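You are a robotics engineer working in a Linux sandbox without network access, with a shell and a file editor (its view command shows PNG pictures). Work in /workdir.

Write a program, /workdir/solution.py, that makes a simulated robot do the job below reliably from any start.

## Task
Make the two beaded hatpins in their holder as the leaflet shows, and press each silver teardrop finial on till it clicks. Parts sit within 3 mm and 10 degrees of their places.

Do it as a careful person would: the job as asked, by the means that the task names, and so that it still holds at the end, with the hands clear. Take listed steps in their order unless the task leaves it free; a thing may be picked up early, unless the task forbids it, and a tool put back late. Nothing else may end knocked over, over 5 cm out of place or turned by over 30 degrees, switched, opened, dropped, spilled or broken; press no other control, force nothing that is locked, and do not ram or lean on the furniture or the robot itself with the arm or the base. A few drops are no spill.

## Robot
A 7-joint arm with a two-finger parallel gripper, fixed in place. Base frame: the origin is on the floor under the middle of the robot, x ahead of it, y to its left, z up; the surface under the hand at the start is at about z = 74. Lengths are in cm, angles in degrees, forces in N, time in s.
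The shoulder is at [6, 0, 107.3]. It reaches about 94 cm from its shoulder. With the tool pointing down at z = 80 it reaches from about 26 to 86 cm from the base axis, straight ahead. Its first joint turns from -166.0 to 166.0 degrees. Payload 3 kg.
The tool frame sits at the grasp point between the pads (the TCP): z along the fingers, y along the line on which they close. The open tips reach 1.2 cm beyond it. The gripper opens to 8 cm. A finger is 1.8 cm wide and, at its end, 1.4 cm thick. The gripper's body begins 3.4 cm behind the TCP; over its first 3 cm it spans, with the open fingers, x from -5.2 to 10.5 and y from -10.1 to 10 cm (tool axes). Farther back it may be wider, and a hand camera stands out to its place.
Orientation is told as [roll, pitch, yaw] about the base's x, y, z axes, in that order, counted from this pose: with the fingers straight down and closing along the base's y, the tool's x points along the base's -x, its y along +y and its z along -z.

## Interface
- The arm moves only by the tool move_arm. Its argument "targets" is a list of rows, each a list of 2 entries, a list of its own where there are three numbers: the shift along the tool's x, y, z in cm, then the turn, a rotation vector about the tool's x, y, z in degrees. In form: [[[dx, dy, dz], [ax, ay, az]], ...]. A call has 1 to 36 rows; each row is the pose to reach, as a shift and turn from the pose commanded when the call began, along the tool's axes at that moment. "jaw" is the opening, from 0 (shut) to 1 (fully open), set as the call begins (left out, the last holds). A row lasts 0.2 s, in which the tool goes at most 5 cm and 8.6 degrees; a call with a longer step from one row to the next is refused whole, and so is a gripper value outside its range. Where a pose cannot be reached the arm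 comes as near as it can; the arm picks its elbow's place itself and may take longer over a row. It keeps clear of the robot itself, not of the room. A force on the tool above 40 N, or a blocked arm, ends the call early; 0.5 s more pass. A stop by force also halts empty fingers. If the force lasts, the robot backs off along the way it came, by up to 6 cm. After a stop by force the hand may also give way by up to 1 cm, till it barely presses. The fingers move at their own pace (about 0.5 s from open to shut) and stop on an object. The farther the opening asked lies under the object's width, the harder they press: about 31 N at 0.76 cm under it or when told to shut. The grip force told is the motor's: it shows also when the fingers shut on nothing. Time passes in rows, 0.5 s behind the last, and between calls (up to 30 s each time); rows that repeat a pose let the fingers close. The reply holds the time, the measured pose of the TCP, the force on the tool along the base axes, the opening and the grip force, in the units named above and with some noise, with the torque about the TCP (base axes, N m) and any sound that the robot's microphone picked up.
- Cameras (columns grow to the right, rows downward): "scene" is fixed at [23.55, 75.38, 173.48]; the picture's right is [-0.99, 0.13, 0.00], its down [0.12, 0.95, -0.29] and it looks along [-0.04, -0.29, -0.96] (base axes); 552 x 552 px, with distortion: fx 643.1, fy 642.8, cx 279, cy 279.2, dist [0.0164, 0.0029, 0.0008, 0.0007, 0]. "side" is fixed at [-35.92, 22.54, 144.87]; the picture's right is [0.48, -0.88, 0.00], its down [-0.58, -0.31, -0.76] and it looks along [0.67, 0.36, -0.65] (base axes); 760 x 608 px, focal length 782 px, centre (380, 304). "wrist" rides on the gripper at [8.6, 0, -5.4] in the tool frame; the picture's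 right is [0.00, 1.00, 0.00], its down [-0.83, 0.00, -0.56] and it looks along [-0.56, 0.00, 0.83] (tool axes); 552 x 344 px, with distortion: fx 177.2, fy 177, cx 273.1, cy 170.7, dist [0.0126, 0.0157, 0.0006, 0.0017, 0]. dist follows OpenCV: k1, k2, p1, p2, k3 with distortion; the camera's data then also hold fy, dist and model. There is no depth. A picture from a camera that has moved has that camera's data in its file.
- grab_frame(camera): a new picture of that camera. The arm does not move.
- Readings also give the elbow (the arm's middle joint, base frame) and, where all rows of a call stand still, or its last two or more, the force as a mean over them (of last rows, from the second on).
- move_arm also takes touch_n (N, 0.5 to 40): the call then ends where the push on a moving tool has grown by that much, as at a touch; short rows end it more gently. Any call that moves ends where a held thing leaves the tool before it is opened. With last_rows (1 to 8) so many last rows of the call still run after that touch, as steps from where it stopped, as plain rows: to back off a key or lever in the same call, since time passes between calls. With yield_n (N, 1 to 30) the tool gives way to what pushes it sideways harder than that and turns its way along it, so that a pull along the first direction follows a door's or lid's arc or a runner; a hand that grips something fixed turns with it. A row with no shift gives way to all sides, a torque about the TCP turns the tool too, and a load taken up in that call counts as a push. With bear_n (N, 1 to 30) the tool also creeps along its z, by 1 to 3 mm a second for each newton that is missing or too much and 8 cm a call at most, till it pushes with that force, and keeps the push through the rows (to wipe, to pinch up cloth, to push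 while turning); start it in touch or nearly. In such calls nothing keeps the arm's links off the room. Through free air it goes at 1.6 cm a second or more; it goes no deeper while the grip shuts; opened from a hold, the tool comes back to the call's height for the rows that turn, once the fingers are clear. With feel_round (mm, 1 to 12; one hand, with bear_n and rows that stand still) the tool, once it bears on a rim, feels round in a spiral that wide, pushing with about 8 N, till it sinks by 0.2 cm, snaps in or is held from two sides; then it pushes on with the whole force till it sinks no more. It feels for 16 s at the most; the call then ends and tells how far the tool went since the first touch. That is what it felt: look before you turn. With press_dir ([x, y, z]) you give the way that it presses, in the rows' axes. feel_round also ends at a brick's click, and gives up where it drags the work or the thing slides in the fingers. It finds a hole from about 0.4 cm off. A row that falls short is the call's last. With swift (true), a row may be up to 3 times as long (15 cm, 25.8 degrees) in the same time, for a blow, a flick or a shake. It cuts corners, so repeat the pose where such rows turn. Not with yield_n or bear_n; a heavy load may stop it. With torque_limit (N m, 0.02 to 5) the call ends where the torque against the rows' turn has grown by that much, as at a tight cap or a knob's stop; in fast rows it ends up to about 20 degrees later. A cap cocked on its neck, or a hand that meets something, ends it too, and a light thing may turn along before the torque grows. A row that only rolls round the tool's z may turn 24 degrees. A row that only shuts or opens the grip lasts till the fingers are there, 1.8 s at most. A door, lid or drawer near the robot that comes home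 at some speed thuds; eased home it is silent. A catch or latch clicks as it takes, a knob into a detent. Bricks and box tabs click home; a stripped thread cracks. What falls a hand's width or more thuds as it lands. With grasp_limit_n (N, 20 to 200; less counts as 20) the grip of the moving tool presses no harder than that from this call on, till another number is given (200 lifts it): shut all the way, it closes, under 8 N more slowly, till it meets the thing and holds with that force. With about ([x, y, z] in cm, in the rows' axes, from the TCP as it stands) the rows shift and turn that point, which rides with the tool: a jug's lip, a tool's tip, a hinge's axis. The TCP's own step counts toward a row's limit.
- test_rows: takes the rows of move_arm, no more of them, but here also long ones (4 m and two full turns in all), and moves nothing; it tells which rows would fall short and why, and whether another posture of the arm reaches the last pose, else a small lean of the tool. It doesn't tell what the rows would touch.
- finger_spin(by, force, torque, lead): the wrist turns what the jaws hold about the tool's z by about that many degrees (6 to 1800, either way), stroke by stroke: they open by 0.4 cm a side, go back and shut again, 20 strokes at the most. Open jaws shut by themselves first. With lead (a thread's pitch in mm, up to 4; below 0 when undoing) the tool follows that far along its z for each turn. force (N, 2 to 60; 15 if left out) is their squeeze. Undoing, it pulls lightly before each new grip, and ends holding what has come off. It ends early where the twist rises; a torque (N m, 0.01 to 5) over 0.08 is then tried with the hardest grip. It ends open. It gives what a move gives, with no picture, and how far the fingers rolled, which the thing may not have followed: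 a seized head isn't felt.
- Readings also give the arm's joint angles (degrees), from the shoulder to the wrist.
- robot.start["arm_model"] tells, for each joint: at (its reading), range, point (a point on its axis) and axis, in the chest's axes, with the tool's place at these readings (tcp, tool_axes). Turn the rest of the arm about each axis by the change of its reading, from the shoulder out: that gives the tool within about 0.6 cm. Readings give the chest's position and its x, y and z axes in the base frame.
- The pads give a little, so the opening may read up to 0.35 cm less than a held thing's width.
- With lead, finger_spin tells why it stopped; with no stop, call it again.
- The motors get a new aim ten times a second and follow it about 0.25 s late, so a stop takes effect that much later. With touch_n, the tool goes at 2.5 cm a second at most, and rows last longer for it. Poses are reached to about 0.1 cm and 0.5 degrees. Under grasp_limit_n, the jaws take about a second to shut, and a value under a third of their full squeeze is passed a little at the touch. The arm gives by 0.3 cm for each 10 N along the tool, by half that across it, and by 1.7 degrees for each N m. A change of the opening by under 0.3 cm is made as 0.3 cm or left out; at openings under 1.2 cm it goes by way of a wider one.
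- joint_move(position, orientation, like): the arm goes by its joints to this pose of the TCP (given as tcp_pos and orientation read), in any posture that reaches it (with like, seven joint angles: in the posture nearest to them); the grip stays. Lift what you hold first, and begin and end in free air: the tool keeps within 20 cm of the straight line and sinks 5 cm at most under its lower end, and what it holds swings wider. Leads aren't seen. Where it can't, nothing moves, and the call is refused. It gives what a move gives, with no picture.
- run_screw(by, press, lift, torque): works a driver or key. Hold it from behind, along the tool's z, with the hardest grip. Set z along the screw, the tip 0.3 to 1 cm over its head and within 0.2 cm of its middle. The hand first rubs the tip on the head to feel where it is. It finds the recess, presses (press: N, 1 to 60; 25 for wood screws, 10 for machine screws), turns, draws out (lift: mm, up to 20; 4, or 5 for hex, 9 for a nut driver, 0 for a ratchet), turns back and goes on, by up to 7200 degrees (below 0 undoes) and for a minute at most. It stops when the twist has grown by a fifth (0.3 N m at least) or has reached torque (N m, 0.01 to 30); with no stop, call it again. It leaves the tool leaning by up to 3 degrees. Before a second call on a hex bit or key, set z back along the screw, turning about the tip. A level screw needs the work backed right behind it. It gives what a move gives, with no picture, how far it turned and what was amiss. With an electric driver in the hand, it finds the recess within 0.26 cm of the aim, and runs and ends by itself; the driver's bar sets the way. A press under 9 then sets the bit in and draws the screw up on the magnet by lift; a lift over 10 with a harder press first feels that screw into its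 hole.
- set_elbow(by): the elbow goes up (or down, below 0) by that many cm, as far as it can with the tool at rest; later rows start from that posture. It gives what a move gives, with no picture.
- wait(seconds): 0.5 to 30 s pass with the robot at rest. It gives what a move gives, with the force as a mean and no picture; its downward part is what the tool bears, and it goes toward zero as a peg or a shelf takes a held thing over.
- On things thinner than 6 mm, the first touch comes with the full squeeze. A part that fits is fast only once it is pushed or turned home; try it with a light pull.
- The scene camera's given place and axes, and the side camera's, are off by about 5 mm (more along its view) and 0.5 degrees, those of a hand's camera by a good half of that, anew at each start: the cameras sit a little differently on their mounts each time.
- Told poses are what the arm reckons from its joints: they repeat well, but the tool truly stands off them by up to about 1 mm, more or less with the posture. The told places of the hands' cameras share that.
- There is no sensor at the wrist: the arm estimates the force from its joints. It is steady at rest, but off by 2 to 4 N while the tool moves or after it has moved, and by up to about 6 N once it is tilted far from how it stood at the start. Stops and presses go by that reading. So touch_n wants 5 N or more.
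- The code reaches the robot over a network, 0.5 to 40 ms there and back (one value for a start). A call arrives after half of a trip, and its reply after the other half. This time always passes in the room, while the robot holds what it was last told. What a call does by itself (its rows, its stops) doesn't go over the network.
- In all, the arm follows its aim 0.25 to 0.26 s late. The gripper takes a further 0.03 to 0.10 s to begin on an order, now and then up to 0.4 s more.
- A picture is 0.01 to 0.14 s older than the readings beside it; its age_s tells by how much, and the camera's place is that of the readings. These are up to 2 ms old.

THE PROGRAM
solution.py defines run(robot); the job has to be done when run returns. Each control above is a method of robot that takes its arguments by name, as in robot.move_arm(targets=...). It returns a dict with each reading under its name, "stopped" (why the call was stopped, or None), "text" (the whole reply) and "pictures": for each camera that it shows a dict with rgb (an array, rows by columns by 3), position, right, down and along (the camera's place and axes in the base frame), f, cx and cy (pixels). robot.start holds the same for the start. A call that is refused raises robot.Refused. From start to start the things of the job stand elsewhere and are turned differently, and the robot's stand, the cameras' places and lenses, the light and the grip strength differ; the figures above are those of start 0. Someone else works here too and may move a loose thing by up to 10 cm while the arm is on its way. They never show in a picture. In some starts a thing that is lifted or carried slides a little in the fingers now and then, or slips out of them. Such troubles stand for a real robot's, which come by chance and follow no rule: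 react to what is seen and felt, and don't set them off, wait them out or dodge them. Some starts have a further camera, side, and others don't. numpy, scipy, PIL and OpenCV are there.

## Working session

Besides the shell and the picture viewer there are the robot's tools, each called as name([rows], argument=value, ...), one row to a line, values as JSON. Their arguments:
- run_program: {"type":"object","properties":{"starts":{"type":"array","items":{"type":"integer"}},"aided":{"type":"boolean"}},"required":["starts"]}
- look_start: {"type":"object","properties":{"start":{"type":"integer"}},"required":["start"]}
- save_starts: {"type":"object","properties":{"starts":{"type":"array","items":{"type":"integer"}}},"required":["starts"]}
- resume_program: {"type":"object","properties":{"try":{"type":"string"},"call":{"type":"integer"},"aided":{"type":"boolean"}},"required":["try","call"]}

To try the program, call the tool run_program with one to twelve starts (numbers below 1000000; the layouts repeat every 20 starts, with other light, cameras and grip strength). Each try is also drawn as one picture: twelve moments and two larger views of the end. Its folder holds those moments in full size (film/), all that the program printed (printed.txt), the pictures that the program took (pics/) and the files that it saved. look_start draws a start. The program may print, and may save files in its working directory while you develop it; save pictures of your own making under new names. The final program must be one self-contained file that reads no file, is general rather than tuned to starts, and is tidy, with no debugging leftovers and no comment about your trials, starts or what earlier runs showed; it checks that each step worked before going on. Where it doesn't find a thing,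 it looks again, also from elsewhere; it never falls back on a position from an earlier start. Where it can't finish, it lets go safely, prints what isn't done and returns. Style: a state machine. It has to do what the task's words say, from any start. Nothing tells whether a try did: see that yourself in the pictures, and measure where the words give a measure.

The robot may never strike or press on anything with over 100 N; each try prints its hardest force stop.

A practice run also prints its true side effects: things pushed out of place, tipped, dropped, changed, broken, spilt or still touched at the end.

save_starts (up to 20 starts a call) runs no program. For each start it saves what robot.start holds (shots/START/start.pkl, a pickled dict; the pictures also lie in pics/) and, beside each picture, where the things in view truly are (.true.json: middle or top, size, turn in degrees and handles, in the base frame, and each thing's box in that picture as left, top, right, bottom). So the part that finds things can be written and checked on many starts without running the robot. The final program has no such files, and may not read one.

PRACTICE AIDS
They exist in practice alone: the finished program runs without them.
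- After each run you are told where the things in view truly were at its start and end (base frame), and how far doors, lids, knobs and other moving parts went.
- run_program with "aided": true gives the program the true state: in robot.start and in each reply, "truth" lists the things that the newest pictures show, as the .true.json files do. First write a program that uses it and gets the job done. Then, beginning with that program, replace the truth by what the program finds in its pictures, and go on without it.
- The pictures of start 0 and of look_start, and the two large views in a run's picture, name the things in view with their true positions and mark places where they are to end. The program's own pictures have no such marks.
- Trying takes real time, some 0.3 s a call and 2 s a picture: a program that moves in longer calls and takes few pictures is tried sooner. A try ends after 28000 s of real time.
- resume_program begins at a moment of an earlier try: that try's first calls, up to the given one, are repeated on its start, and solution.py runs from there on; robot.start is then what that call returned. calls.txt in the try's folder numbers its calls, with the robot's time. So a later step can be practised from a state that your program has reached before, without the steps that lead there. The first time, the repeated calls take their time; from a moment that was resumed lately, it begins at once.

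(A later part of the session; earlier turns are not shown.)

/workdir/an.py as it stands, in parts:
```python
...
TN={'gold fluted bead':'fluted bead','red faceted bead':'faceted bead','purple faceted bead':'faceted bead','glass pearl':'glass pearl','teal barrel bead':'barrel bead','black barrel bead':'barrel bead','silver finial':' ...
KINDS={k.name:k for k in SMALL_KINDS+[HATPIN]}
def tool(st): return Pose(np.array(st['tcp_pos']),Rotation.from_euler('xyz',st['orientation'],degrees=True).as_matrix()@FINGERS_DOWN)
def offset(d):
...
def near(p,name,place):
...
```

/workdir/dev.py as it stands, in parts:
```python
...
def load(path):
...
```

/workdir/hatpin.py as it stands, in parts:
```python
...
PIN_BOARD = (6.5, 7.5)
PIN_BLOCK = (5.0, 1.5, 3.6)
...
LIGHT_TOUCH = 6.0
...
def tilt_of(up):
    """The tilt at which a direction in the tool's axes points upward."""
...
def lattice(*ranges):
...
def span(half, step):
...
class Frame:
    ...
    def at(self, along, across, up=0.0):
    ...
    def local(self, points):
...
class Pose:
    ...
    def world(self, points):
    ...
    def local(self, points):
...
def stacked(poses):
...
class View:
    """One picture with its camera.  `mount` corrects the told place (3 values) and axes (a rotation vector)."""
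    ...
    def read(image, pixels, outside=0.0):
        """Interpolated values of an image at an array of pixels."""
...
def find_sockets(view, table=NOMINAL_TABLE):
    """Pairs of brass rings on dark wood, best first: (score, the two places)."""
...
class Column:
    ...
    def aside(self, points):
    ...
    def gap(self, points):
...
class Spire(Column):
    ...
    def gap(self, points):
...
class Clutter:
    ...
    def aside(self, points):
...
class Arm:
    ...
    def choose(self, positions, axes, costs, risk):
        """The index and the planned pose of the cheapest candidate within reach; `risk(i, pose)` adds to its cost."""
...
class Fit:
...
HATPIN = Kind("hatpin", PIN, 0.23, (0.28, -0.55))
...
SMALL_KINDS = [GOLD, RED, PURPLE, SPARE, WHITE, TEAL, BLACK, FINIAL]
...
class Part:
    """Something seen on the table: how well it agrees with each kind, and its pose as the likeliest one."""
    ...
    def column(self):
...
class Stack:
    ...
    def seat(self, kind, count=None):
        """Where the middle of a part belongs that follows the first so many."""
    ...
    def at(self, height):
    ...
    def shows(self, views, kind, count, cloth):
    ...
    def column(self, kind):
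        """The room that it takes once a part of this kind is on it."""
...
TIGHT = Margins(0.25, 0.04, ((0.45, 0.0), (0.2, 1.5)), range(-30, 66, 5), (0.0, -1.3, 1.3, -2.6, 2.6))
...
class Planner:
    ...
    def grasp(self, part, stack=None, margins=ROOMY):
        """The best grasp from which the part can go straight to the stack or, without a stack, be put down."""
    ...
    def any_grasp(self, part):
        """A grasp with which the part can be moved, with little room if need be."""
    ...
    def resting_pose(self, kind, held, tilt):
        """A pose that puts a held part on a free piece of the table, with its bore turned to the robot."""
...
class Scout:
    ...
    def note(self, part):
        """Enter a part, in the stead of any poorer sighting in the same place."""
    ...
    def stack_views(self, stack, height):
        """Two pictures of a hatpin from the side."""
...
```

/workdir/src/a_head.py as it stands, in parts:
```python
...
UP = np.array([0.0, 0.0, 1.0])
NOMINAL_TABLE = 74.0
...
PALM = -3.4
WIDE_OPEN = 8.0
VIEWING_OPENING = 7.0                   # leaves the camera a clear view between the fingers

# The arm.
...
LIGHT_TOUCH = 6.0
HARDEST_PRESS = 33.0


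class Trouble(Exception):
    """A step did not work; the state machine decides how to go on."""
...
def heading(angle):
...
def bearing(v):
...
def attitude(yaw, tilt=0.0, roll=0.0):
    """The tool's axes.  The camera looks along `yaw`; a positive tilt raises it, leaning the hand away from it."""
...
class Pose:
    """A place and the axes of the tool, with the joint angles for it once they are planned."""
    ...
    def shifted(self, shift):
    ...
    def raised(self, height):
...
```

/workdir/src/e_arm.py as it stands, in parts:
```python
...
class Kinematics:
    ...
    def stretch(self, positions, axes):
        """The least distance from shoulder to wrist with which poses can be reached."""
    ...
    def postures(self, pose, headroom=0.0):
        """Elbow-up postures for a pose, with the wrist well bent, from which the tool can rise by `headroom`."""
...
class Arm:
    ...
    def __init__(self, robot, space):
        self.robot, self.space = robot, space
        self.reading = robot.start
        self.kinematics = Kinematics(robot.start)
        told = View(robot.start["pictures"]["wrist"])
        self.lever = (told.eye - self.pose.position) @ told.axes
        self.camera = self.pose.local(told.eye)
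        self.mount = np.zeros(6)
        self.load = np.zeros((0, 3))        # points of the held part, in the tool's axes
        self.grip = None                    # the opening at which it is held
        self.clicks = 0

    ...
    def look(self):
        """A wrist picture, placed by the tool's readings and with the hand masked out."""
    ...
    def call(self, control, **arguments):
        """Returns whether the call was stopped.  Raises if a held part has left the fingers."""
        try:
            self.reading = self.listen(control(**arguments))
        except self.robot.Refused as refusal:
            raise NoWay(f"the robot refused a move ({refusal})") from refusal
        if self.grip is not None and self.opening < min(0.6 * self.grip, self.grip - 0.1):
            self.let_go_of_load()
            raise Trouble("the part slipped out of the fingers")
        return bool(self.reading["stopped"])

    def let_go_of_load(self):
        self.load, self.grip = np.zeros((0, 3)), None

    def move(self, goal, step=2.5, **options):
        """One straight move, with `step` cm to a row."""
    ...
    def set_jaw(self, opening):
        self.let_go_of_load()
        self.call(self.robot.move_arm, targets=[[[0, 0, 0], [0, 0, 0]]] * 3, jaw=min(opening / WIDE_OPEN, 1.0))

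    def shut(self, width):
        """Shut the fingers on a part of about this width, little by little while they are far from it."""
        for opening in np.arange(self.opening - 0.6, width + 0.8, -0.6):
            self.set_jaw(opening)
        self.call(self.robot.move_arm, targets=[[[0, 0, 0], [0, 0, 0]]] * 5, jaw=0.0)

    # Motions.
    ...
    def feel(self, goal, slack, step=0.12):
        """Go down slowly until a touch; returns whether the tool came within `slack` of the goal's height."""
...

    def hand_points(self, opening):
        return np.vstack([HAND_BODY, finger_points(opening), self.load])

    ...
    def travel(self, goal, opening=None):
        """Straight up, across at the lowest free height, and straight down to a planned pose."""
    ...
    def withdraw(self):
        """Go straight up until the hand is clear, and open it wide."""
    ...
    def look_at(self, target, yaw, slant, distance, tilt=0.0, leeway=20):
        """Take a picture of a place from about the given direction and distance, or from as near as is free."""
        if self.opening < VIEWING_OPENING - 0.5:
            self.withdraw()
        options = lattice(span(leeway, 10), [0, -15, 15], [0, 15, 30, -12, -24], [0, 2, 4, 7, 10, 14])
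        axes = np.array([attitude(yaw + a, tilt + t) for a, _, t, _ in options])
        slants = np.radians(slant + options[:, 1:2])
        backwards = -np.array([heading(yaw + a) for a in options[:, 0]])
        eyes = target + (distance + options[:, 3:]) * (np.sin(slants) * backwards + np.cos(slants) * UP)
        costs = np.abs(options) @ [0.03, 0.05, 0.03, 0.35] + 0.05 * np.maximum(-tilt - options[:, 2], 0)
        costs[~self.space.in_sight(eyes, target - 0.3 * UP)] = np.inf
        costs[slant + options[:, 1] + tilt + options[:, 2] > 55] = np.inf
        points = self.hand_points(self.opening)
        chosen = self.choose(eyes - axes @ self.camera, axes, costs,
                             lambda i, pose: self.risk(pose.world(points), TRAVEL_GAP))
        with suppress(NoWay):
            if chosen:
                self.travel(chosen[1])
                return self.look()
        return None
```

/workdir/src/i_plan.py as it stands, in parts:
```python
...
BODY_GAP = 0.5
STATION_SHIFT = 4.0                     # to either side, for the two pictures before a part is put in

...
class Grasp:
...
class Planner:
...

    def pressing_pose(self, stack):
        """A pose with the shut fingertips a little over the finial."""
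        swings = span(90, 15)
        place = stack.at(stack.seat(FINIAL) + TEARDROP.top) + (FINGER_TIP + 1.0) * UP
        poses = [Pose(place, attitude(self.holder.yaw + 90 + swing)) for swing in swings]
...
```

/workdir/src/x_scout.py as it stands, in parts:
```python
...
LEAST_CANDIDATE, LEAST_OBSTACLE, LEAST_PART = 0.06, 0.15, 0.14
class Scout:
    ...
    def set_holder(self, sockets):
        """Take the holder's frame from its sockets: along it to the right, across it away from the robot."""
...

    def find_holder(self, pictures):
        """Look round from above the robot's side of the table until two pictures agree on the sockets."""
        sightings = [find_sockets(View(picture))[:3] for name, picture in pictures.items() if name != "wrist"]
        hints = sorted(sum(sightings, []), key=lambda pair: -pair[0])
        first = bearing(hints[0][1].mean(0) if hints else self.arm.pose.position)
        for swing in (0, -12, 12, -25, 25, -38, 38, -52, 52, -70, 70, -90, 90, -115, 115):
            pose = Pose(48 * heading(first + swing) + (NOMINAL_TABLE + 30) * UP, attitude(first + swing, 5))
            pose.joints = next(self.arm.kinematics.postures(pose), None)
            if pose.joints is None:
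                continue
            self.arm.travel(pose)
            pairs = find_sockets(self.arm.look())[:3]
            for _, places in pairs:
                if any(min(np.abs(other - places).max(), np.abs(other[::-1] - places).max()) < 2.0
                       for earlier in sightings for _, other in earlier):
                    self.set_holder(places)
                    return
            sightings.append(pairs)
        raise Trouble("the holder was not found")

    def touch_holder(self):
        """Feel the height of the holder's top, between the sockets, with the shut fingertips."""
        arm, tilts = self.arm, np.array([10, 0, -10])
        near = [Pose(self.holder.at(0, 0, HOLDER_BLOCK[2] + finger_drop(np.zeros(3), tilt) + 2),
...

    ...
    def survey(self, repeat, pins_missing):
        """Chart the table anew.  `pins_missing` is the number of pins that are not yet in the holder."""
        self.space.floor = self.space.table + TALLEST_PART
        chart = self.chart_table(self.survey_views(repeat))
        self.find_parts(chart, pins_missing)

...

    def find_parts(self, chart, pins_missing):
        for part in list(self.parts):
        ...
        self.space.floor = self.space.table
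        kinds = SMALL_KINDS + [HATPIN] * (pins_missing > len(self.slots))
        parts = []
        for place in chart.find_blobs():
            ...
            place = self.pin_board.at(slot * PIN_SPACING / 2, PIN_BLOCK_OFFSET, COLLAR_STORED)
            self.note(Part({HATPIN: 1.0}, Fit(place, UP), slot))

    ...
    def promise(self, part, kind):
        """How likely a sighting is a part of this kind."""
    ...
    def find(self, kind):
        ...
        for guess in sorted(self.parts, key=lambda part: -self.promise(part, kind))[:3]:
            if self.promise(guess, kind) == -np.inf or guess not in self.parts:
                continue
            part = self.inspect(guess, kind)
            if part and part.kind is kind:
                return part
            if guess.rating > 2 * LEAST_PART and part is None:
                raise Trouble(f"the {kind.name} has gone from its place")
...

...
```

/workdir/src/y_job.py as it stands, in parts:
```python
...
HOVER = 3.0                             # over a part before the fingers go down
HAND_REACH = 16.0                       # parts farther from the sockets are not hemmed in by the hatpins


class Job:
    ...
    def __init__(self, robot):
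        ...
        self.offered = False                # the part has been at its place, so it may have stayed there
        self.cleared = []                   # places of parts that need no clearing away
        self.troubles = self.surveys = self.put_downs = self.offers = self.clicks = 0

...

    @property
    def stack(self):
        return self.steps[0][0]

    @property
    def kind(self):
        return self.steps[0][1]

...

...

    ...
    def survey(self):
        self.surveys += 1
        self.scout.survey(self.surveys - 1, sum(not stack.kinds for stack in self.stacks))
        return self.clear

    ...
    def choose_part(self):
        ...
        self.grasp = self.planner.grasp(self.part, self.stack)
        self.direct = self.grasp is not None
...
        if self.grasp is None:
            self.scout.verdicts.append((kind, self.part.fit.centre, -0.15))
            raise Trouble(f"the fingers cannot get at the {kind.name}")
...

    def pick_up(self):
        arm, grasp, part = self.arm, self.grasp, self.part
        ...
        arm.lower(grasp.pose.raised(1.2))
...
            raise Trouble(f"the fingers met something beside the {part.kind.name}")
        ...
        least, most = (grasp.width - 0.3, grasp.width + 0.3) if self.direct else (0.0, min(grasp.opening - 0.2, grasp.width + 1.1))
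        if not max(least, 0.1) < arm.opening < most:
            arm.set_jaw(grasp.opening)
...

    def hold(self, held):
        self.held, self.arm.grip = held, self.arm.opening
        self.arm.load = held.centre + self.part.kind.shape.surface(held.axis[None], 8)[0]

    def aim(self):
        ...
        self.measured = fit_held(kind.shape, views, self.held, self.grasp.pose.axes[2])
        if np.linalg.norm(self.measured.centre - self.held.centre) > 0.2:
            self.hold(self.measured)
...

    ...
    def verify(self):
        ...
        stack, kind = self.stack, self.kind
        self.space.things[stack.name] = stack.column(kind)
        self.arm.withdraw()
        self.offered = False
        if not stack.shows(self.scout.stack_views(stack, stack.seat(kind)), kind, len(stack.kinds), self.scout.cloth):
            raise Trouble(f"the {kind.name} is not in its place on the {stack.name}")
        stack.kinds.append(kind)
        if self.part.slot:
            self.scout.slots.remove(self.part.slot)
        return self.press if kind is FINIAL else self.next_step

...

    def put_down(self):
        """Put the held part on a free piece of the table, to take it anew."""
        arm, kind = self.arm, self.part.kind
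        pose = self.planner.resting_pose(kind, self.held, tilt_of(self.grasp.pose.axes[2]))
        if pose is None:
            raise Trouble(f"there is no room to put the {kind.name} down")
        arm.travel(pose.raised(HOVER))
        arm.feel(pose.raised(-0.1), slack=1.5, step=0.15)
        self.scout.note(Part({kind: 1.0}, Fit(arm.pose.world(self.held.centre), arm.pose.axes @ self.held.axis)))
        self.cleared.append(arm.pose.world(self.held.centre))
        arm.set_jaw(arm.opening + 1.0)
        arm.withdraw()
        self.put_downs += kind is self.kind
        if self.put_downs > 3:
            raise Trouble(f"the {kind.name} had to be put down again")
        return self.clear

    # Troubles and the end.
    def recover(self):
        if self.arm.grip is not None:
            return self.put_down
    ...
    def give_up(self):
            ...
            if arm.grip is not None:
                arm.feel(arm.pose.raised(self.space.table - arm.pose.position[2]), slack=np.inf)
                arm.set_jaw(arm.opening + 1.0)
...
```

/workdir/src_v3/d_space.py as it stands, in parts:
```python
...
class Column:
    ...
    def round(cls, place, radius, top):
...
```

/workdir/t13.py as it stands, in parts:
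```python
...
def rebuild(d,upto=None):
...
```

View /workdir/v/a.png

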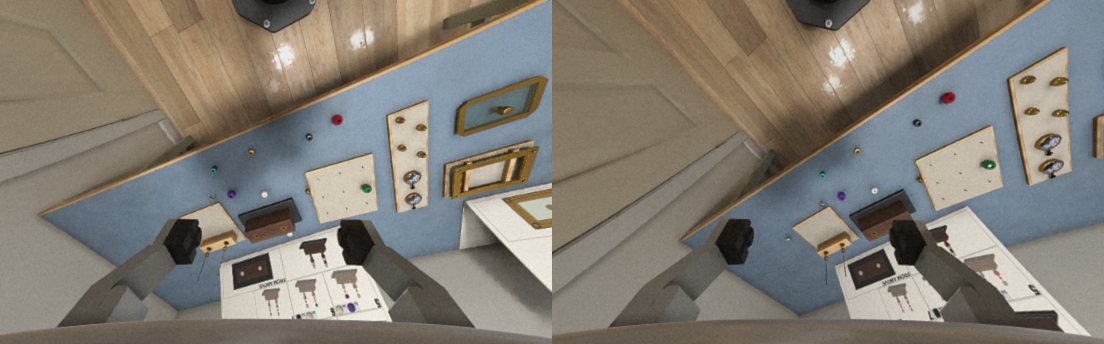

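```bash
cd /workdir; python3 - <<'E'
def sub(f,a,b,n=1):
    s=open('src/'+f).read(); assert s.count(a)>=1,(f,a); open('src/'+f,'w').write(s.replace(a,b) if n==0 else s.replace(a,b,n))
s=open('src/x_scout.py').read()
a=s.index('    def find_holder'); b=s.index('    def touch_holder')
s=s[:a]+'''    def find_holder(self, pictures):
        """Look from high over what the fixed cameras hint at, then all round, until two pictures agree."""
        arm = self.arm
        sightings = [find_sockets(View(picture))[:3] for name, picture in pictures.items() if name != "wrist"]
        hints = [places.mean(0) for _, places in sorted(sum(sightings, []), key=lambda pair: -pair[0])[:2]]
        looks = [(bearing(hint) + swing, np.clip(np.hypot(*hint[:2]) - 4, 45, 66))
                 for hint in hints for swing in (0, -8, 8)]
        looks += [(bearing(arm.pose.position) + side * swing, radius)
                  for swing in range(6, 120, 12) for side in (-1, 1) for radius in (52, 64)]
        for yaw, radius in looks:
            pose = Pose(radius * heading(yaw) + (NOMINAL_TABLE + 29) * UP, attitude(yaw, 15))
            pose.joints = next(arm.kinematics.postures(pose), None)
            view = arm.look_from(pose) if pose.joints is not None else None
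            pairs = find_sockets(view)[:3] if view else []
            for _, places in pairs:
                if any(min(np.abs(other - places).max(), np.abs(other[::-1] - places).max()) < 2.0
                       for earlier in sightings for _, other in earlier):
                    self.set_holder(places)
                    return
            sightings.append(pairs)
        raise Trouble("the holder was not found")

'''+s[b:]
s=s.replace("self.find_parts(chart, pins_missing)","self.find_parts(chart, SMALL_KINDS + [HATPIN] * (pins_missing and repeat > 0))")
s=s.replace('''"""Chart the table anew.  `pins_missing` is the number of pins that are not yet in the holder."""''','''"""Chart the table anew.  When it is repeated, a pin that is still missing may lie anywhere."""''')
s=s.replace("def find_parts(self, chart, pins_missing):","def find_parts(self, chart, kinds):")
s=s.replace("        kinds = SMALL_KINDS + [HATPIN] * (pins_missing > len(self.slots))\n","")
s=s.replace("Part({HATPIN: 1.0}, Fit(place, UP), slot)","Part({HATPIN: 0.4}, Fit(place, UP), slot)")
s=s.replace('''            if self.promise(guess, kind) == -np.inf or guess not in self.parts:
                continue
''','''            promise = self.promise(guess, kind)
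            if promise == -np.inf or guess not in self.parts:
                continue
''').replace("if guess.rating > 2 * LEAST_PART and part is None:","if promise > 2 * LEAST_PART and part is None:")
open('src/x_scout.py','w').write(s)
sub('e_arm.py','''        with suppress(NoWay):
            if chosen:
                self.travel(chosen[1])
                return self.look()
        return None''','''        return chosen and self.look_from(chosen[1])

    def look_from(self, pose):
        """A picture from a planned pose; None if the arm cannot get there."""
        try:
            self.travel(pose)
        except NoWay:
            return None
        return self.look()''')
sub('e_arm.py','''        self.call(self.robot.move_arm, targets=[[[0, 0, 0], [0, 0, 0]]] * 5, jaw=0.0)
''','''        for _ in range(3):
            if not self.call(self.robot.move_arm, targets=STAND_STILL * 5, jaw=0.0, grasp_limit_n=GRIP):
                return
''')
sub('e_arm.py','targets=[[[0, 0, 0], [0, 0, 0]]] * 3','targets=STAND_STILL * 3')
sub('a_head.py','HARDEST_PRESS = 33.0\n','HARDEST_PRESS = 33.0\nGRIP = 31.0\nSTAND_STILL = [[[0, 0, 0], [0, 0, 0]]]\n')
E
./build.sh; cp solution.py solution_dev.py; cat > solution.py <<'E'
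def run(robot):
    S=[[[0,0,0],[0,0,0]]]
    t=robot.start['clock']
    def go(**k):
        nonlocal t
        r=robot.move_arm(**k); print({a:b for a,b in k.items() if a!='targets'},round(r['clock']-t,2),r['tcp_pos'],r['ft_force'],r['opening'],r['grip_force'],r['stopped']); t=r['clock']
    go(targets=S*5,jaw=0.0,grasp_limit_n=31)
    for dy in (0,.1,.1,-.4,-.1):
        go(targets=S*1,jaw=.17)
        go(targets=[[[0,dy,0],[0,0,0]]]*2)
        go(targets=S*1,jaw=0.0,grasp_limit_n=31)
    go(targets=S*1,jaw=.17,grasp_limit_n=200)
    go(targets=[[[0,.3,0],[0,0,0]]]*2)
    for dy in (0,.1,.1,-.4,-.1):
        go(targets=S*1,jaw=.17)
        go(targets=[[[0,dy,0],[0,0,0]]]*2)
        go(targets=S*1,jaw=0.0)
E
```

```text
(no output)
```

resume_program(try="014_start16", call=143)

```text
start 16: the program ran to its end; ended at 281 s after 33 calls; force stops 1, the hardest at 40 N; side effects: hatpin is still touched; picture: runs/015_start16/film.png
truly, at the start (base frame, cm): hatpin middle [33.2, 70.3, 80.8], turned 103.0 degrees; fluted bead middle [19.3, 60.6, 74.4], turned -92.0 degrees; faceted bead middle [21.6, 50.1, 75.0], turned 139.0 degrees; glass pearl middle [17.6, 76.5, 74.7], turned -33.0 degrees; barrel bead middle [17.6, 55.0, 74.8], turned -179.0 degrees; hatpin middle [38.7, 71.5, 80.8], turned 103.0 degrees; barrel bead middle [23.4, 56.3, 74.8], turned -35.0 degrees; fluted bead middle [8.4, 50.2, 74.4], turned -2.0 degrees; faceted bead middle [-3.6, 70.8, 75.8], turned 10.0 degrees; glass pearl middle [5.9, 55.2, 74.7], turned -82.0 degrees; teardrop finial middle [32.3, 78.9, 74.6], turned -101.0 degrees; teardrop finial middle [17.2, 51.7, 74.6], turned 96.0 degrees
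truly, at the end (base frame, cm): hatpin middle [15.8, 68.5, 81.4], turned 127.0 degrees; fluted bead middle [19.3, 60.6, 74.4], turned -92.0 degrees; faceted bead middle [21.6, 50.1, 75.0], turned 139.0 degrees; glass pearl middle [29.5, 51.5, 74.7], turned -65.0 degrees; barrel bead middle [17.6, 55.0, 74.8], turned -179.0 degrees; hatpin middle [38.7, 70.5, 80.8], turned 104.0 degrees; barrel bead middle [23.4, 56.3, 74.8], turned -35.0 degrees; fluted bead middle [8.4, 50.2, 74.4], turned -2.0 degrees; faceted bead middle [-3.6, 70.8, 75.8], turned 10.0 degrees; glass pearl middle [5.9, 55.2, 74.7], turned -82.0 degrees; teardrop finial middle [42.1, 51.6, 74.6], turned 145.0 degrees; teardrop finial middle [17.2, 51.7, 74.6], turned 96.0 degrees; pin board middle [36.7, 66.7, 75.8], turned 12.0 degrees; hatpin holder middle [19.5, 68.5, 76.8], turned 0.0 degrees; hatpin leaflet middle [19.5, 91.1, 87.3], turned 0.0 degrees; bead board middle [-2.0, 67.0, 74.6], turned 5.0 degrees
{'jaw': 0.0, 'grasp_limit_n': 31} 0.8 [38.8, 71.32, 84.4] [1.3, 1.6, -0.9] 0.28 0.1 stopped in row 1: the force on the tool passed its limit at 40 N (the readings are from after the stop); the commanded pose is now the measured one
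{'jaw': 0.17} 0.8 [38.81, 71.32, 84.39] [1.1, 1.6, -1.1] 1.38 0.1 None
{} 0.9 [38.8, 71.32, 84.4] [1.2, 1.6, -1.1] 1.38 0.0 None
{'jaw': 0.0, 'grasp_limit_n': 31} 0.9 [38.8, 71.32, 84.39] [0.8, 2.0, -1.1] 0.23 33.5 None
{'jaw': 0.17} 1.0 [38.8, 71.32, 84.39] [1.2, 1.9, -0.8] 1.33 0.1 None
{} 0.9 [38.68, 71.34, 84.41] [1.1, 1.6, -2.1] 1.33 0.1 None
{'jaw': 0.0, 'grasp_limit_n': 31} 0.9 [38.69, 71.34, 84.41] [1.7, 1.8, -2.1] 0.23 32.5 None
{'jaw': 0.17} 0.9 [38.69, 71.34, 84.41] [1.4, 1.5, -2.1] 1.33 0.2 None
{} 1.0 [38.6, 71.34, 84.42] [2.4, 0.7, -3.1] 1.33 0.0 None
{'jaw': 0.0, 'grasp_limit_n': 31} 0.9 [38.6, 71.34, 84.43] [1.8, 0.1, -1.9] 0.23 33.0 None
{'jaw': 0.17} 0.9 [38.6, 71.35, 84.42] [2.0, 3.0, -1.9] 1.33 0.0 None
{} 1.0 [38.95, 71.31, 84.4] [1.7, 1.9, -1.9] 1.33 0.1 None
{'jaw': 0.0, 'grasp_limit_n': 31} 0.9 [38.94, 71.31, 84.4] [1.3, 1.3, -2.8] 0.23 33.2 None
{'jaw': 0.17} 0.9 [38.95, 71.31, 84.39] [1.4, 1.4, -2.8] 1.33 0.0 None
{} 0.9 [39.01, 71.17, 84.4] [0.7, -0.4, -0.7] 1.33 0.0 None
{'jaw': 0.0, 'grasp_limit_n': 31} 1.0 [39.0, 71.18, 84.4] [1.1, -0.1, -1.4] 0.23 33.0 None
{'jaw': 0.17, 'grasp_limit_n': 200} 0.9 [39.0, 71.17, 84.4] [1.1, -0.2, -1.5] 1.33 0.0 None
{} 0.9 [38.75, 71.33, 84.4] [0.3, 2.6, -0.9] 1.33 0.1 None
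{'jaw': 0.17} 0.8 [38.76, 71.33, 84.4] [0.5, 2.5, -1.0] 1.33 0.1 None
{} 0.9 [38.75, 71.33, 84.39] [0.5, 2.4, -1.1] 1.33 0.1 None
{'jaw': 0.0} 0.9 [38.77, 71.32, 84.4] [1.4, 1.8, -0.4] 0.23 33.0 None
{'jaw': 0.17} 0.9 [38.77, 71.32, 84.4] [1.0, 2.1, -0.9] 1.33 0.1 None
{} 1.0 [38.67, 71.34, 84.42] [0.2, 3.0, -1.3] 1.33 0.1 None
{'jaw': 0.0} 0.9 [38.66, 71.34, 84.42] [-0.3, 3.1, -1.4] 0.21 33.5 None
{'jaw': 0.17} 0.9 [38.66, 71.34, 84.42] [-0.2, 3.0, -1.4] 1.4 0.0 None
{} 1.0 [38.56, 71.44, 84.4] [-0.7, 2.4, -2.6] 1.4 0.1 None
{'jaw': 0.0} 0.9 [38.56, 71.42, 84.39] [-0.9, 2.3, -1.3] 0.23 32.9 None
{'jaw': 0.17} 0.9 [38.56, 71.42, 84.39] [-1.1, 2.4, -1.2] 1.31 0.1 None
{} 1.0 [38.94, 71.27, 84.38] [0.7, 0.9, -1.3] 1.31 0.1 None
{'jaw': 0.0} 0.9 [38.92, 71.28, 84.38] [-0.1, 1.3, -1.3] 0.16 32.6 None
{'jaw': 0.17} 0.9 [38.9, 71.24, 84.37] [0.9, -0.1, -1.0] 1.38 0.1 None
{} 0.9 [39.03, 71.24, 84.37] [0.9, 0.1, -2.3] 1.38 0.1 None
{'jaw': 0.0} 1.0 [39.01, 71.25, 84.37] [0.4, 0.3, -2.2] 0.12 32.7 None
```

```bash
cd /workdir; cp solution_dev.py solution.py; cat > st.py <<'E'
# statistics of aims: in-hand truth against measurement
from an import *
rows=[]
for path in sum((sorted(glob.glob('runs/'+a)) for a in sys.argv[1:]),[]):
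    d=dev.load(path); off=offset(d); E=d['extra']['ev']; h0=None
    for i,e in enumerate(E):
        if e['state']=='pick_up': h0=e['held']
        if e['state']!='aim' or 'trouble' in e: continue
        k=KINDS[e['kind']]; mid=(k.shape.top+k.shape.bottom)/2; m=e['measured']; T=[]
        for p in d['pics']:
            if p['tag']!=i: continue
            tp=tool(p['state']); t=near(p,TN[e['kind']],tp.world(h0['centre']+mid*h0['axis']))
            if t: T.append(tp.local(np.array(t['centre'])-off*[1,1,0])-h0['centre']-mid*h0['axis'])
        if T: rows.append((path[5:],i,k.name,m['score'],m['centre']-h0['centre'],np.mean(T,0),t['tilt'],E[i+2]['state'],tilt_of(h0['axis']),tilt_of(m['axis'])-tilt_of(h0['axis'])))
for n in KINDS:
    R=[r for r in rows if r[2]==n]
    if R: print(n,len(R),'score',np.percentile([r[3] for r in R],[0,10,50]),'true mean',np.median([r[5] for r in R],0),'meas-true',np.median([r[4]-r[5] for r in R],0),'sd',np.percentile(np.abs([r[4]-r[5] for r in R]),90,axis=0))
for r in rows:
    if np.linalg.norm(r[5])>.2 or np.linalg.norm(r[4])>.2 or r[7]!='verify' or min(r[6],180-r[6])>7: print(r[0],r[1],r[2][:6],f'sc {r[3]:.2f} meas',r[4],'true',r[5],'tilt',r[6],r[7],f'p{r[8]:.0f} da {r[9]:.0f}')
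E
python3 st.py '014_*'
```

```text
gold fluted bead 22 score [0.38 0.43 0.51] true mean [0.02 0.02 0.01] meas-true [-0.03  0.01 -0.02] sd [0.08 0.07 0.11]
red faceted bead 11 score [0.31 0.38 0.4 ] true mean [-0.    0.03 -0.02] meas-true [ 0.01 -0.   -0.02] sd [0.07 0.08 0.1 ]
purple faceted bead 11 score [0.35 0.35 0.41] true mean [ 0.03  0.02 -0.01] meas-true [-0.03  0.01 -0.01] sd [0.08 0.06 0.1 ]
glass pearl 22 score [0.31 0.36 0.45] true mean [ 0.01  0.03 -0.02] meas-true [-0.02  0.01  0.  ] sd [0.06 0.07 0.1 ]
teal barrel bead 11 score [0.25 0.31 0.39] true mean [0.03 0.01 0.  ] meas-true [-0.02  0.03 -0.03] sd [0.12 0.06 0.15]
black barrel bead 11 score [0.24 0.32 0.44] true mean [0.02 0.03 0.01] meas-true [-0.02  0.01 -0.03] sd [0.08 0.06 0.12]
silver finial 21 score [0.11 0.13 0.15] true mean [ 0.02  0.03 -0.02] meas-true [-0.03  0.   -0.04] sd [0.14 0.09 0.1 ]
hatpin 24 score [-0.1   0.16  0.27] true mean [-0.02  0.03  0.  ] meas-true [0.02 0.01 0.03] sd [0.06 0.1  0.1 ]
014_start16 18 hatpin sc -0.10 meas [-0.16 -0.04 -0.92] true [-2.64  6.32  6.6 ] tilt 0 verify p-9 da 0
```

```bash
cd /workdir; python3 - <<'E'
from an import *
for p in sorted(glob.glob('runs/01[124]_*')):
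    d=dev.load(p); E=d['extra']['ev']
    for i,e in enumerate(E):
        if 'slipped' in e.get('trouble',''):
            L=[l for l in d['log'] if l['n']<=e['n1']]; k=max(j for j,l in enumerate(L) if 'shut' in l['stack'])
            c0=e['part']['fit']['centre']; P=[q for q in d['pics'] if q['tag']==i+2]
            T={tuple(t['centre'])+(t['tilt'],) for q in P for t in q['truth'] if t['name']==TN[e['kind']]}
            print(p[5:],i,e['state'],e['kind'],'held',e['held']['centre'],'after',round(L[-1]['r']['clock']-L[k]['r']['clock'],1),'s',len(L)-1-k,'calls',L[-1]['stack'][1:3],L[-1]['r']['tcp_pos'],L[-1]['r'].get('heard'),'t',L[-1]['r']['clock'],T)
E
cat runs/012_start5/printed.txt | head -3; python3 an.py 014_start10 none;  python3 an.py 014_start0 none
```

```text
012_start5 7 aim hatpin held [-0.48  0.    4.82] after 1.1 s 1 calls ['move', 'settle'] [51.98, 18.8, 90.49] None t 101.9 {(51.8, 18.9, 80.8, 4), (56.8, 15.8, 80.8, 2)}
012_start5 21 aim hatpin held [-0.53  0.    4.81] after 1.1 s 1 calls ['move', 'settle'] [51.66, 19.07, 89.02] None t 231.1 {(51.8, 18.8, 80.8, 4), (45.6, 37.2, 81.4, 0)}
012_start8 24 put_in gold fluted bead held [ 0.   -0.    1.03] after 7.8 s 4 calls ['move', 'settle'] [20.85, 63.61, 90.61] thud t 251.1 {(17.5, 59.8, 75.6, 180), (-5.1, 66.0, 74.4, 180)}
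014_start0 19 aim gold fluted bead held [-0.01 -0.    0.94] after 3.6 s 2 calls ['swing', 'travel'] [10.73, 45.77, 92.13] thud t 225.1 {(10.2, 45.1, 74.4, 0), (24.4, 49.8, 74.4, 0)}
014_start4 75 put_down silver finial held [-0.04 -0.    0.88] after 9.7 s 3 calls ['swing', 'swing'] [60.94, 5.26, 92.1] thud t 744.5 {(74.4, 7.9, 74.6, 112), (58.5, 17.8, 74.6, 90)}
Trouble: the part slipped out of the fingers.
Trouble: the part slipped out of the fingers.
Trouble: no free way for the arm.
19 pick_up gold f n130 p1 open 2.54 held [-0.48  0.    4.83] the gold fluted bead has gone from its place
59 choose_part black  n376 p0  no black barrel bead is to be seen
19 aim gold f n137 p0  the part slipped out of the fingers
82 choose_part silver n511 p0  no silver finial is to be seen
```

```bash
cd /workdir; python3 dump.py 012_start5 6,7,20,21 | cut -c1-170; python3 an.py 012_start5 | sed -n 6,28p | awk '$2!="clear" && $2!="recover"' | cut -c1-170
```

```text
-- 012_start5 6 pick_up hatpin None
57 set_jaw/travel {'jaw': 0.17} [52.13, 19.87, 86.46] [0.0, 0.1, 97.1] [-0.4, -1.2, 0.2] 1.32  
58 move/settle {} [52.09, 19.88, 90.92] [0.0, 0.1, 97.1] [-0.5, 0.2, 0.6] 1.32  
59 swing/travel {} [51.97, 18.88, 90.94] [0.1, 5.0, 10.0] [0.2, -1.5, 0.3] 1.32  
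60 move/lower {'touch_n': 9.0} [51.98, 18.81, 87.55] [0.1, 5.1, 10.1] [0.4, -0.1, 1.5] 1.32  
61 move/lower {'touch_n': 9.0} [52.05, 18.77, 85.64] [0.1, 5.1, 10.1] [0.6, -0.2, 1.0] 1.32  
62 move/feel {'touch_n': 6.0} [52.0, 18.82, 84.54] [-0.4, 4.8, 10.1] [0.7, -0.4, 2.0] 1.32  
63 shut/pick_up {'jaw': 0.0} [52.01, 18.82, 84.54] [-0.3, 4.8, 9.7] [0.8, -0.3, 1.6] 0.24  
-- 012_start5 7 aim hatpin the part slipped out of the fingers
64 move/settle {} [51.98, 18.8, 90.49] [-0.4, 4.7, 9.7] [-0.2, 0.0, -0.5] 0.0  stopped in row 4: the held thing left the tool; the commande
-- 012_start5 20 pick_up hatpin None
133 set_jaw/travel {'jaw': 0.18} [52.44, 19.81, 86.48] [0.1, -0.1, 77.0] [1.5, -0.7, 0.6] 1.49  
134 move/settle {} [52.42, 19.78, 90.94] [0.1, -0.1, 77.0] [-0.5, 0.4, -0.2] 1.49  
135 swing/travel {} [51.67, 19.09, 90.96] [0.1, 5.0, 20.0] [0.1, 0.3, -0.4] 1.49  
136 move/lower {'touch_n': 9.0} [51.72, 19.07, 87.53] [0.1, 5.0, 20.1] [0.4, 0.8, 1.2] 1.49  
137 move/lower {'touch_n': 9.0} [51.72, 19.09, 85.66] [0.1, 5.0, 20.1] [-0.4, 0.2, 0.9] 1.49  
138 move/feel {'touch_n': 6.0} [51.74, 19.09, 84.52] [-0.4, 4.8, 19.5] [-1.1, 0.6, 0.6] 1.49  
139 shut/pick_up {'jaw': 0.0} [51.74, 19.08, 84.53] [-0.5, 4.8, 19.5] [-0.8, 0.1, 1.0] 0.24  
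-- 012_start5 21 aim hatpin the part slipped out of the fingers
140 move/settle {} [51.66, 19.07, 89.02] [-0.4, 4.8, 19.6] [-0.6, 0.6, -0.4] 0.0  stopped in row 4: the held thing left the tool; the commande
5 choose_part hatpin n45 p3 sc 0.29 ld inf lean 1/2 err [0.04 0.03 0.05] y10 t5 p6 g[-0.5   4.77]  
6 pick_up hatpin n56 p0 open 0.24 held [-0.48  0.    4.82] 
7 aim hatpin n63 p0  the part slipped out of the fingers
9 survey hatpin n65 p6  
12 choose_part hatpin n87 p3 sc 0.28 ld inf lean 1/2 err [-0.05 -0.04  0.05] y20 t5 p6 g[-0.5   4.77]  
13 pick_up hatpin n95 p0 open 0.24 held [-0.52  0.    4.77] 
14 aim hatpin n102 p2 meas [0.   0.02 0.  ] a-0.2,-0.6 sc 0.25 true [-0.08  0.01  0.03] tl 0 pin 0.00 [0. 0.] 
15 put_in hatpin n107 p0 85.08:5 85.08:1 
16 verify hatpin n112 p2  
19 choose_part hatpin n126 p3 sc 0.24 ld inf lean 3/4 err [ 0.03 -0.02  0.05] y20 t5 p7 g[-0.58  4.76]  
20 pick_up hatpin n132 p0 open 0.24 held [-0.53  0.    4.81] 
21 aim hatpin n139 p0  the part slipped out of the fingers
23 survey hatpin n141 p6  
25 choose_part hatpin n154 p3 sc 0.21 ld inf lean 2/4 err [ 0.04 -0.12  0.05] y20 t5 p7 g[-0.57  4.76]  
26 pick_up hatpin n160 p0 open 0.24 held [-0.63 -0.    4.8 ] 
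27 aim hatpin n167 p2 meas [-0.    0.06  0.01] a-0.0,-0.2 sc 0.28 true [ 0.05  0.05 -0.01] tl 1 pin 0.00 [0. 0.] 
```

```bash
cd /workdir; python3 - <<'E'
def sub(f,a,b,n=1):
    s=open('src/'+f).read(); assert s.count(a)>=1,(f,a); open('src/'+f,'w').write(s.replace(a,b) if n==0 else s.replace(a,b,n))
sub('e_arm.py',', grasp_limit_n=GRIP','')
sub('a_head.py','GRIP = 31.0\n','')
sub('a_head.py','WIDE_OPEN = 8.0\n','WIDE_OPEN = 8.0\nEMPTY = 0.07                            # the opening of shut fingers that hold nothing\n')
sub('e_arm.py','''        if self.grip is not None and self.opening < min(0.6 * self.grip, self.grip - 0.1):
''','''        if self.holding and (self.opening < EMPTY or "left the tool" in str(self.reading["stopped"])):
''')
sub('e_arm.py','''        self.grip = None                    # the opening at which it is held
''','')
sub('e_arm.py','''        self.load, self.grip = np.zeros((0, 3)), None
''','''        self.load = np.zeros((0, 3))
''')
sub('e_arm.py','''    @property
    def force(self):''','''    @property
    def holding(self):
        return len(self.load) > 0

    @property
    def force(self):''')
sub('e_arm.py','''    def hand_points(self, opening):''','''    def land(self, goal, slack, step=0.2):
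        """Like `feel`, but ends out of touch, so that the fingers do not scrape as they open or shut."""
        arrived = self.feel(goal, slack, step)
        if self.reading["stopped"] or self.force[2] > self.lightest + 2.5:
            self.move(self.pose.raised(0.08))
        return arrived

    def hand_points(self, opening):''')
sub('e_arm.py','''        arrived = self.feel(goal, slack, step)
        if self.reading["stopped"] or self.force[2] > self.lightest + 2.5:
''','''        unloaded = self.force[2]
        arrived = self.feel(goal, slack, step)
        if self.reading["stopped"] or self.force[2] > unloaded + 2.5:
''')
sub('y_job.py','if not arm.feel(grasp.pose, slack=0.2, step=0.2):','if not arm.land(grasp.pose, slack=0.2):')
sub('y_job.py','if not max(least, 0.1) <','if not max(least, EMPTY) <')
sub('y_job.py','''        self.held, self.arm.grip = held, self.arm.opening
''','''        self.held = held
''')
sub('y_job.py','self.arm.grip is not None','self.arm.holding',0)
sub('y_job.py','arm.grip is not None','arm.holding',0)
sub('y_job.py','''        if np.linalg.norm(self.measured.centre - self.held.centre) > 0.2:''','''        if self.measured.score < 0.0:
            raise Trouble(f"the {kind.name} is not to be seen between the fingers")
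        if np.linalg.norm(self.measured.centre - self.held.centre) > 0.2:''')
sub('y_job.py','''        self.grasp = self.grasp or self.planner.any_grasp(self.part)
''','''        if not self.direct:
            self.grasp = self.planner.grasp(self.part, self.stack, TIGHT) if self.part.slot else None
''')
sub('y_job.py','''        self.direct = self.grasp is not None
        if not self.direct:
            self.grasp = self.planner.grasp(self.part, self.stack, TIGHT) if self.part.slot else None
''','''        self.direct = self.grasp is not None
        if not self.direct and not self.part.slot:
            self.grasp = self.planner.any_grasp(self.part)
''')
s=open('src/y_job.py').read()
a=s.index('    def put_down'); b=s.index('        self.put_downs += ')
s=s[:a]+'''    def put_down(self):
        """Put the held part on a free piece of the table, or a pin back into its board, to take it anew."""
        arm, part, held, kind = self.arm, self.part, self.held, self.part.kind
        if part.slot:
            pose = self.grasp.pose.shifted(self.grasp.pose.axes @ (self.grasp.held.centre - held.centre))
        else:
            pose = self.planner.resting_pose(kind, held, tilt_of(self.grasp.pose.axes[2]))
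        if pose is None:
            raise Trouble(f"there is no room to put the {kind.name} down")
        arm.travel(pose.raised(HOVER))
        arm.land(pose.raised(-0.05), slack=1.5, step=0.15)
        place = arm.pose.world(held.centre)
        self.scout.note(Part({kind: 1.0}, Fit(place, arm.pose.axes @ held.axis), part.slot))
        self.cleared.append(place)
        arm.set_jaw(arm.opening + 1.0)
        arm.withdraw()
'''+s[b:]
s=s.replace('''        self.space.things[stack.name] = stack.column(kind)
        self.arm.withdraw()
        self.offered = False
        if not stack.shows(self.scout.stack_views(stack, stack.seat(kind)), kind, len(stack.kinds), self.scout.cloth):
''','''        self.space.things[stack.name] = stack.column(kind)
        self.arm.withdraw()
        views = self.scout.stack_views(stack, stack.seat(kind))
        self.offered = False
        if not stack.shows(views, kind, len(stack.kinds), self.scout.cloth):
            if kind is HATPIN:
                del self.space.things[stack.name]
''')
s=s.replace("self.scout.survey(self.surveys - 1, sum(not stack.kinds for stack in self.stacks))","self.scout.survey(self.surveys - 1, self.kind is HATPIN)")
s=s.replace("arm.feel(arm.pose.raised(self.space.table","arm.land(arm.pose.raised(self.space.table")
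open('src/y_job.py','w').write(s)
E
./build.sh; python3 - <<'E'
import sys; sys.path.insert(0,'/workdir')
from t13 import *
import time
d=dev.load(glob.glob('runs/014_start7')[0]); E=d['extra']['ev']
i=[i for i,e in enumerate(E) if 'cannot get' in e.get('trouble','')][1]
j=rebuild(d,i); print(j.part.fit); T=j.space.things
for n in list(T):
    if not isinstance(n,str) and n is not j.part: T.pop(n)
pb,bl=T['pin board'].frame,T['pin block'].frame; o1,o2=pb.origin.copy(),bl.origin.copy()
for sh in ([0,-2],[0,-3],[0,-4.2],[3,-3],[-1,-4],[0,-8]):
    pb.origin=o1+[*sh,0]; bl.origin=o2+[*sh,0]; t=time.time(); g=j.planner.grasp(j.part,margins=TIGHT)
    print(sh,g and (round(bearing(-g.pose.axes[:,0])),round(tilt_of(g.pose.axes[2])),g.pose.local(j.part.fit.centre),g.pose.joints.round(),j.arm.kinematics.stretch(g.pose.position,g.pose.axes)),round(time.time()-t))
K=j.arm.kinematics; print(K.shoulder,K.wrist_depth,K.wrist_offset,np.linalg.norm(K.points[3]-K.points[1]),np.linalg.norm(K.points[5]-K.points[3]))
E
```

```text
Fit(centre=array([49.03, 77.13, 74.55]), axis=array([ 0.99, -0.13,  0.  ]), score=0.3171207010746002, lead=0.09435035288333893)
[0, -2] (-105, 40, array([-0.32,  0.95,  1.06]), array([  47.,   87.,   30.,   43.,  -28.,   17., -192.]), np.float64(71.07846470176302)) 1
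[0, -3] (-105, 40, array([-0.32,  0.95,  1.06]), array([  47.,   87.,   30.,   43.,  -28.,   17., -192.]), np.float64(71.07846470176302)) 1
[0, -4.2] (-90, 50, array([-0.52,  0.95,  0.91]), array([63., 84., -5., 39., 72., 26., 96.]), np.float64(70.96665492633346)) 1
[3, -3] (-105, 40, array([-0.32,  0.95,  1.06]), array([  47.,   87.,   30.,   43.,  -28.,   17., -192.]), np.float64(71.07846470176302)) 1
[-1, -4] (-90, 50, array([-0.52,  0.95,  0.91]), array([63., 84., -5., 39., 72., 26., 96.]), np.float64(70.96665492633346)) 1
[0, -8] (-90, 50, array([-0.52,  2.25,  0.91]), array([65., 81., -6., 44., 77., 25., 91.]), np.float64(70.33816450245)) 1
[  6.01   0.01 107.29] 20.69412234992884 8.808939357780563 32.66143451191744 39.275817358450176
```

```bash
cd /workdir; python3 - <<'E'
def sub(f,a,b,n=1):
    s=open('src/'+f).read(); assert s.count(a)>=1,(f,a); open('src/'+f,'w').write(s.replace(a,b) if n==0 else s.replace(a,b,n))
sub('i_plan.py','''    def pressing_pose(self''','''    def board_slide(self, part):
        """A grasp on the pin block and a shift that takes the pin board away from a part; None if there are none."""
        block, board = self.space.things["pin block"], self.space.things["pin board"].frame
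        if block.aside(part.fit.centre) > HAND_REACH:
            return None
        corners = board.at(*lattice([-PIN_BOARD[0], PIN_BOARD[0]], span(PIN_BOARD[1], 0.5)).T)
        away = board.yaw - 90 * np.sign(block.frame.local(part.fit.centre)[1])
        shifts = [shift for shift in (BOARD_SLIDE * heading(away + swing) for swing in (0, 25, -25))
                  if min(self.space.things[name].gap(corners + shift).min() for name in ("holder base", "leaflet")) > 0.3]
        if not shifts:
            return None
        options = lattice([0, 180], [0, -15, 15], [0, -2.5, 2.5])
        poses = [Pose(block.frame.at(along, 0, PIN_BLOCK[2] - 0.3), attitude(board.yaw + yaw, tilt))
                 for yaw, tilt, along in options]
        opening = 2 * PIN_BLOCK[1] + 1.6

        def risk(i, pose):
            points = pose.world(self.arm.hand_points(opening))
            return self.arm.risk(np.vstack([points, points + shifts[0]]), BODY_GAP, ["pin block"])

        chosen = self.arm.choose(*stacked(poses), np.abs(options) @ [0, 0.03, 0.3], risk)
        return chosen and (Grasp(chosen[1], opening, 2 * PIN_BLOCK[1], None), shifts[0])

    def pressing_pose(self''')
sub('i_plan.py','''STATION_SHIFT =''','''HAND_REACH = 16.0                       # things farther from a part are not in the hand's way
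BOARD_SLIDE = 3.5
STATION_SHIFT =''')
sub('y_job.py','''HAND_REACH = 16.0                       # parts farther from the sockets are not hemmed in by the hatpins
''','')
sub('y_job.py','''        if self.grasp is None:
            self.scout.verdicts''','''        if self.grasp is None and kind is not HATPIN and not self.board_slid:
            return self.make_room
        if self.grasp is None:
            self.scout.verdicts''')
sub('y_job.py','''    def pick_up(self):''','''    def make_room(self):
        """Slide the emptied pin board a little away from a part that it hems in.  This is done once at most."""
        arm, plan = self.arm, self.planner.board_slide(self.part)
        if plan is None:
            raise Trouble(f"the fingers cannot get at the {self.kind.name}")
        grasp, shift = plan
        arm.travel(grasp.pose, grasp.opening)
        arm.shut(grasp.width)
        self.board_slid = abs(arm.opening - grasp.width) < 0.5
        if self.board_slid:
            arm.move(grasp.pose.shifted(shift), step=0.3, touch_n=2 * LIGHT_TOUCH)
        arm.set_jaw(grasp.opening)
        self.space.floor = self.space.things["pin block"].top
        arm.withdraw()
        if not self.board_slid:
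            raise Trouble("the fingers did not close on the pin block")
        return self.survey

    def pick_up(self):''')
sub('y_job.py','''        self.cleared = []   ''','''        self.board_slid = False
        self.cleared = []   ''')
s=open('devrun.py').read().replace(' nudge ',' make_room '); open('devrun.py','w').write(s)
E
./build.sh; python3 - <<'E'
import sys; sys.path.insert(0,'/workdir')
from t13 import *
d=dev.load(glob.glob('runs/014_start7')[0]); E=d['extra']['ev']
i=[i for i,e in enumerate(E) if 'cannot get' in e.get('trouble','')][1]
j=rebuild(d,i); print(j.planner.board_slide(j.part))
E
python3 an.py 014_start7 choose_part,pick_up,put_down,aim | sed -n 31,48p | cut -c1-200
```

```text
(Grasp(pose=Pose(position=array([47.51, 68.11, 77.27]), axes=array([[ 0.96, -0.14,  0.26],
       [-0.14, -0.99, -0.04],
       [ 0.26,  0.  , -0.97]]), joints=array([  62.99,   69.03,   -3.51,   54.24,  -13.7 ,   52.41, -101.85])), opening=4.6, width=3.0, held=None), array([-0.5 , -3.46,  0.  ]))
62 pick_up glass  n397 p1 open 1.49 held [ 0.07 -0.    0.65] 
63 aim glass  n404 p2 meas [-0.    0.04  0.05] a0.0,0.0 sc 0.44 true [ 0.    0.02 -0.01] tl 0 pin 0.17 [0.07 0.27] 
67 choose_part silver n425 p5  the fingers cannot get at the silver finial
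71 choose_part silver n448 p3 sc 0.37 ld 0.09 lean 90/90 err [ 0.04  0.03 -0.02] y82 t-20 p-180 g[0.28 0.91] MOVE 
72 pick_up silver n454 p1 open 1.95 held [0.31 0.   0.93] 
73 put_down silver n461 p0 78.42:1 75.53:2 75.47:-1 77.44:-1 
75 choose_part silver n468 p3 sc 0.48 ld 0.14 lean 90/90 err [ 0.06 -0.04 -0.02] y95 t10 p-80 g[0.28 0.92]  
76 pick_up silver n474 p1 open 1.08 held [0.24 0.   0.92] 
77 aim silver n481 p2 meas [-0.01  0.02  0.07] a1.8,-1.8 sc 0.16 true [ 0.04 -0.02  0.07] tl 0 pin 0.23 [0.05 0.03] 
82 choose_part silver n519 p3  the fingers cannot get at the silver finial
86 choose_part silver n539 p5  the fingers cannot get at the silver finial
90 choose_part silver n563 p5  the silver finial has gone from its place
94 choose_part silver n589 p5  the fingers cannot get at the silver finial
98 choose_part silver n615 p9  no silver finial is to be seen
102 choose_part silver n648 p12  no silver finial is to be seen
106 choose_part silver n695 p5  the fingers cannot get at the silver finial
110 choose_part silver n721 p8  the fingers cannot get at the silver finial
114 choose_part silver n753 p3  the fingers cannot get at the silver finial
```

```bash
cd /workdir; cat >> devrun.py <<'E'
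def dropper(j,r):
    """Practice only: lets the held part fall now and then, to exercise the recovery."""
    rng=np.random.default_rng(int(abs(np.sum(r.start['tcp_pos'])*1000+r.start['pictures']['wrist']['f']*1e4)))
    left={'pin':1,'other':3}; call=j.arm.call; S=[[[0,0,0],[0,0,0]]]
    def faulty(control,**kw):
        out=call(control,**kw)
        if j.arm.holding and j.arm.pose.position[2]>78 and 'touch_n' not in kw:
            k='pin' if j.part.kind is H.HATPIN else 'other'
            if left[k] and rng.random()<(0.3 if k=='pin' else 0.05):
                left[k]-=1; print('(dropped',j.part.kind.name,'at',j.scout.holder.local(j.arm.pose.position).round(),')')
                r.move_arm(targets=S*3,jaw=(j.arm.opening+.8)/8); return call(r.move_arm,targets=S*3,jaw=0.)
        return out
    j.arm.call=faulty
E
cat > solution.py <<'E'
import sys
sys.path.insert(0,'/workdir')
import devrun
def run(robot): devrun.run(robot,devrun.dropper)
E
```

```text
(no output)
```

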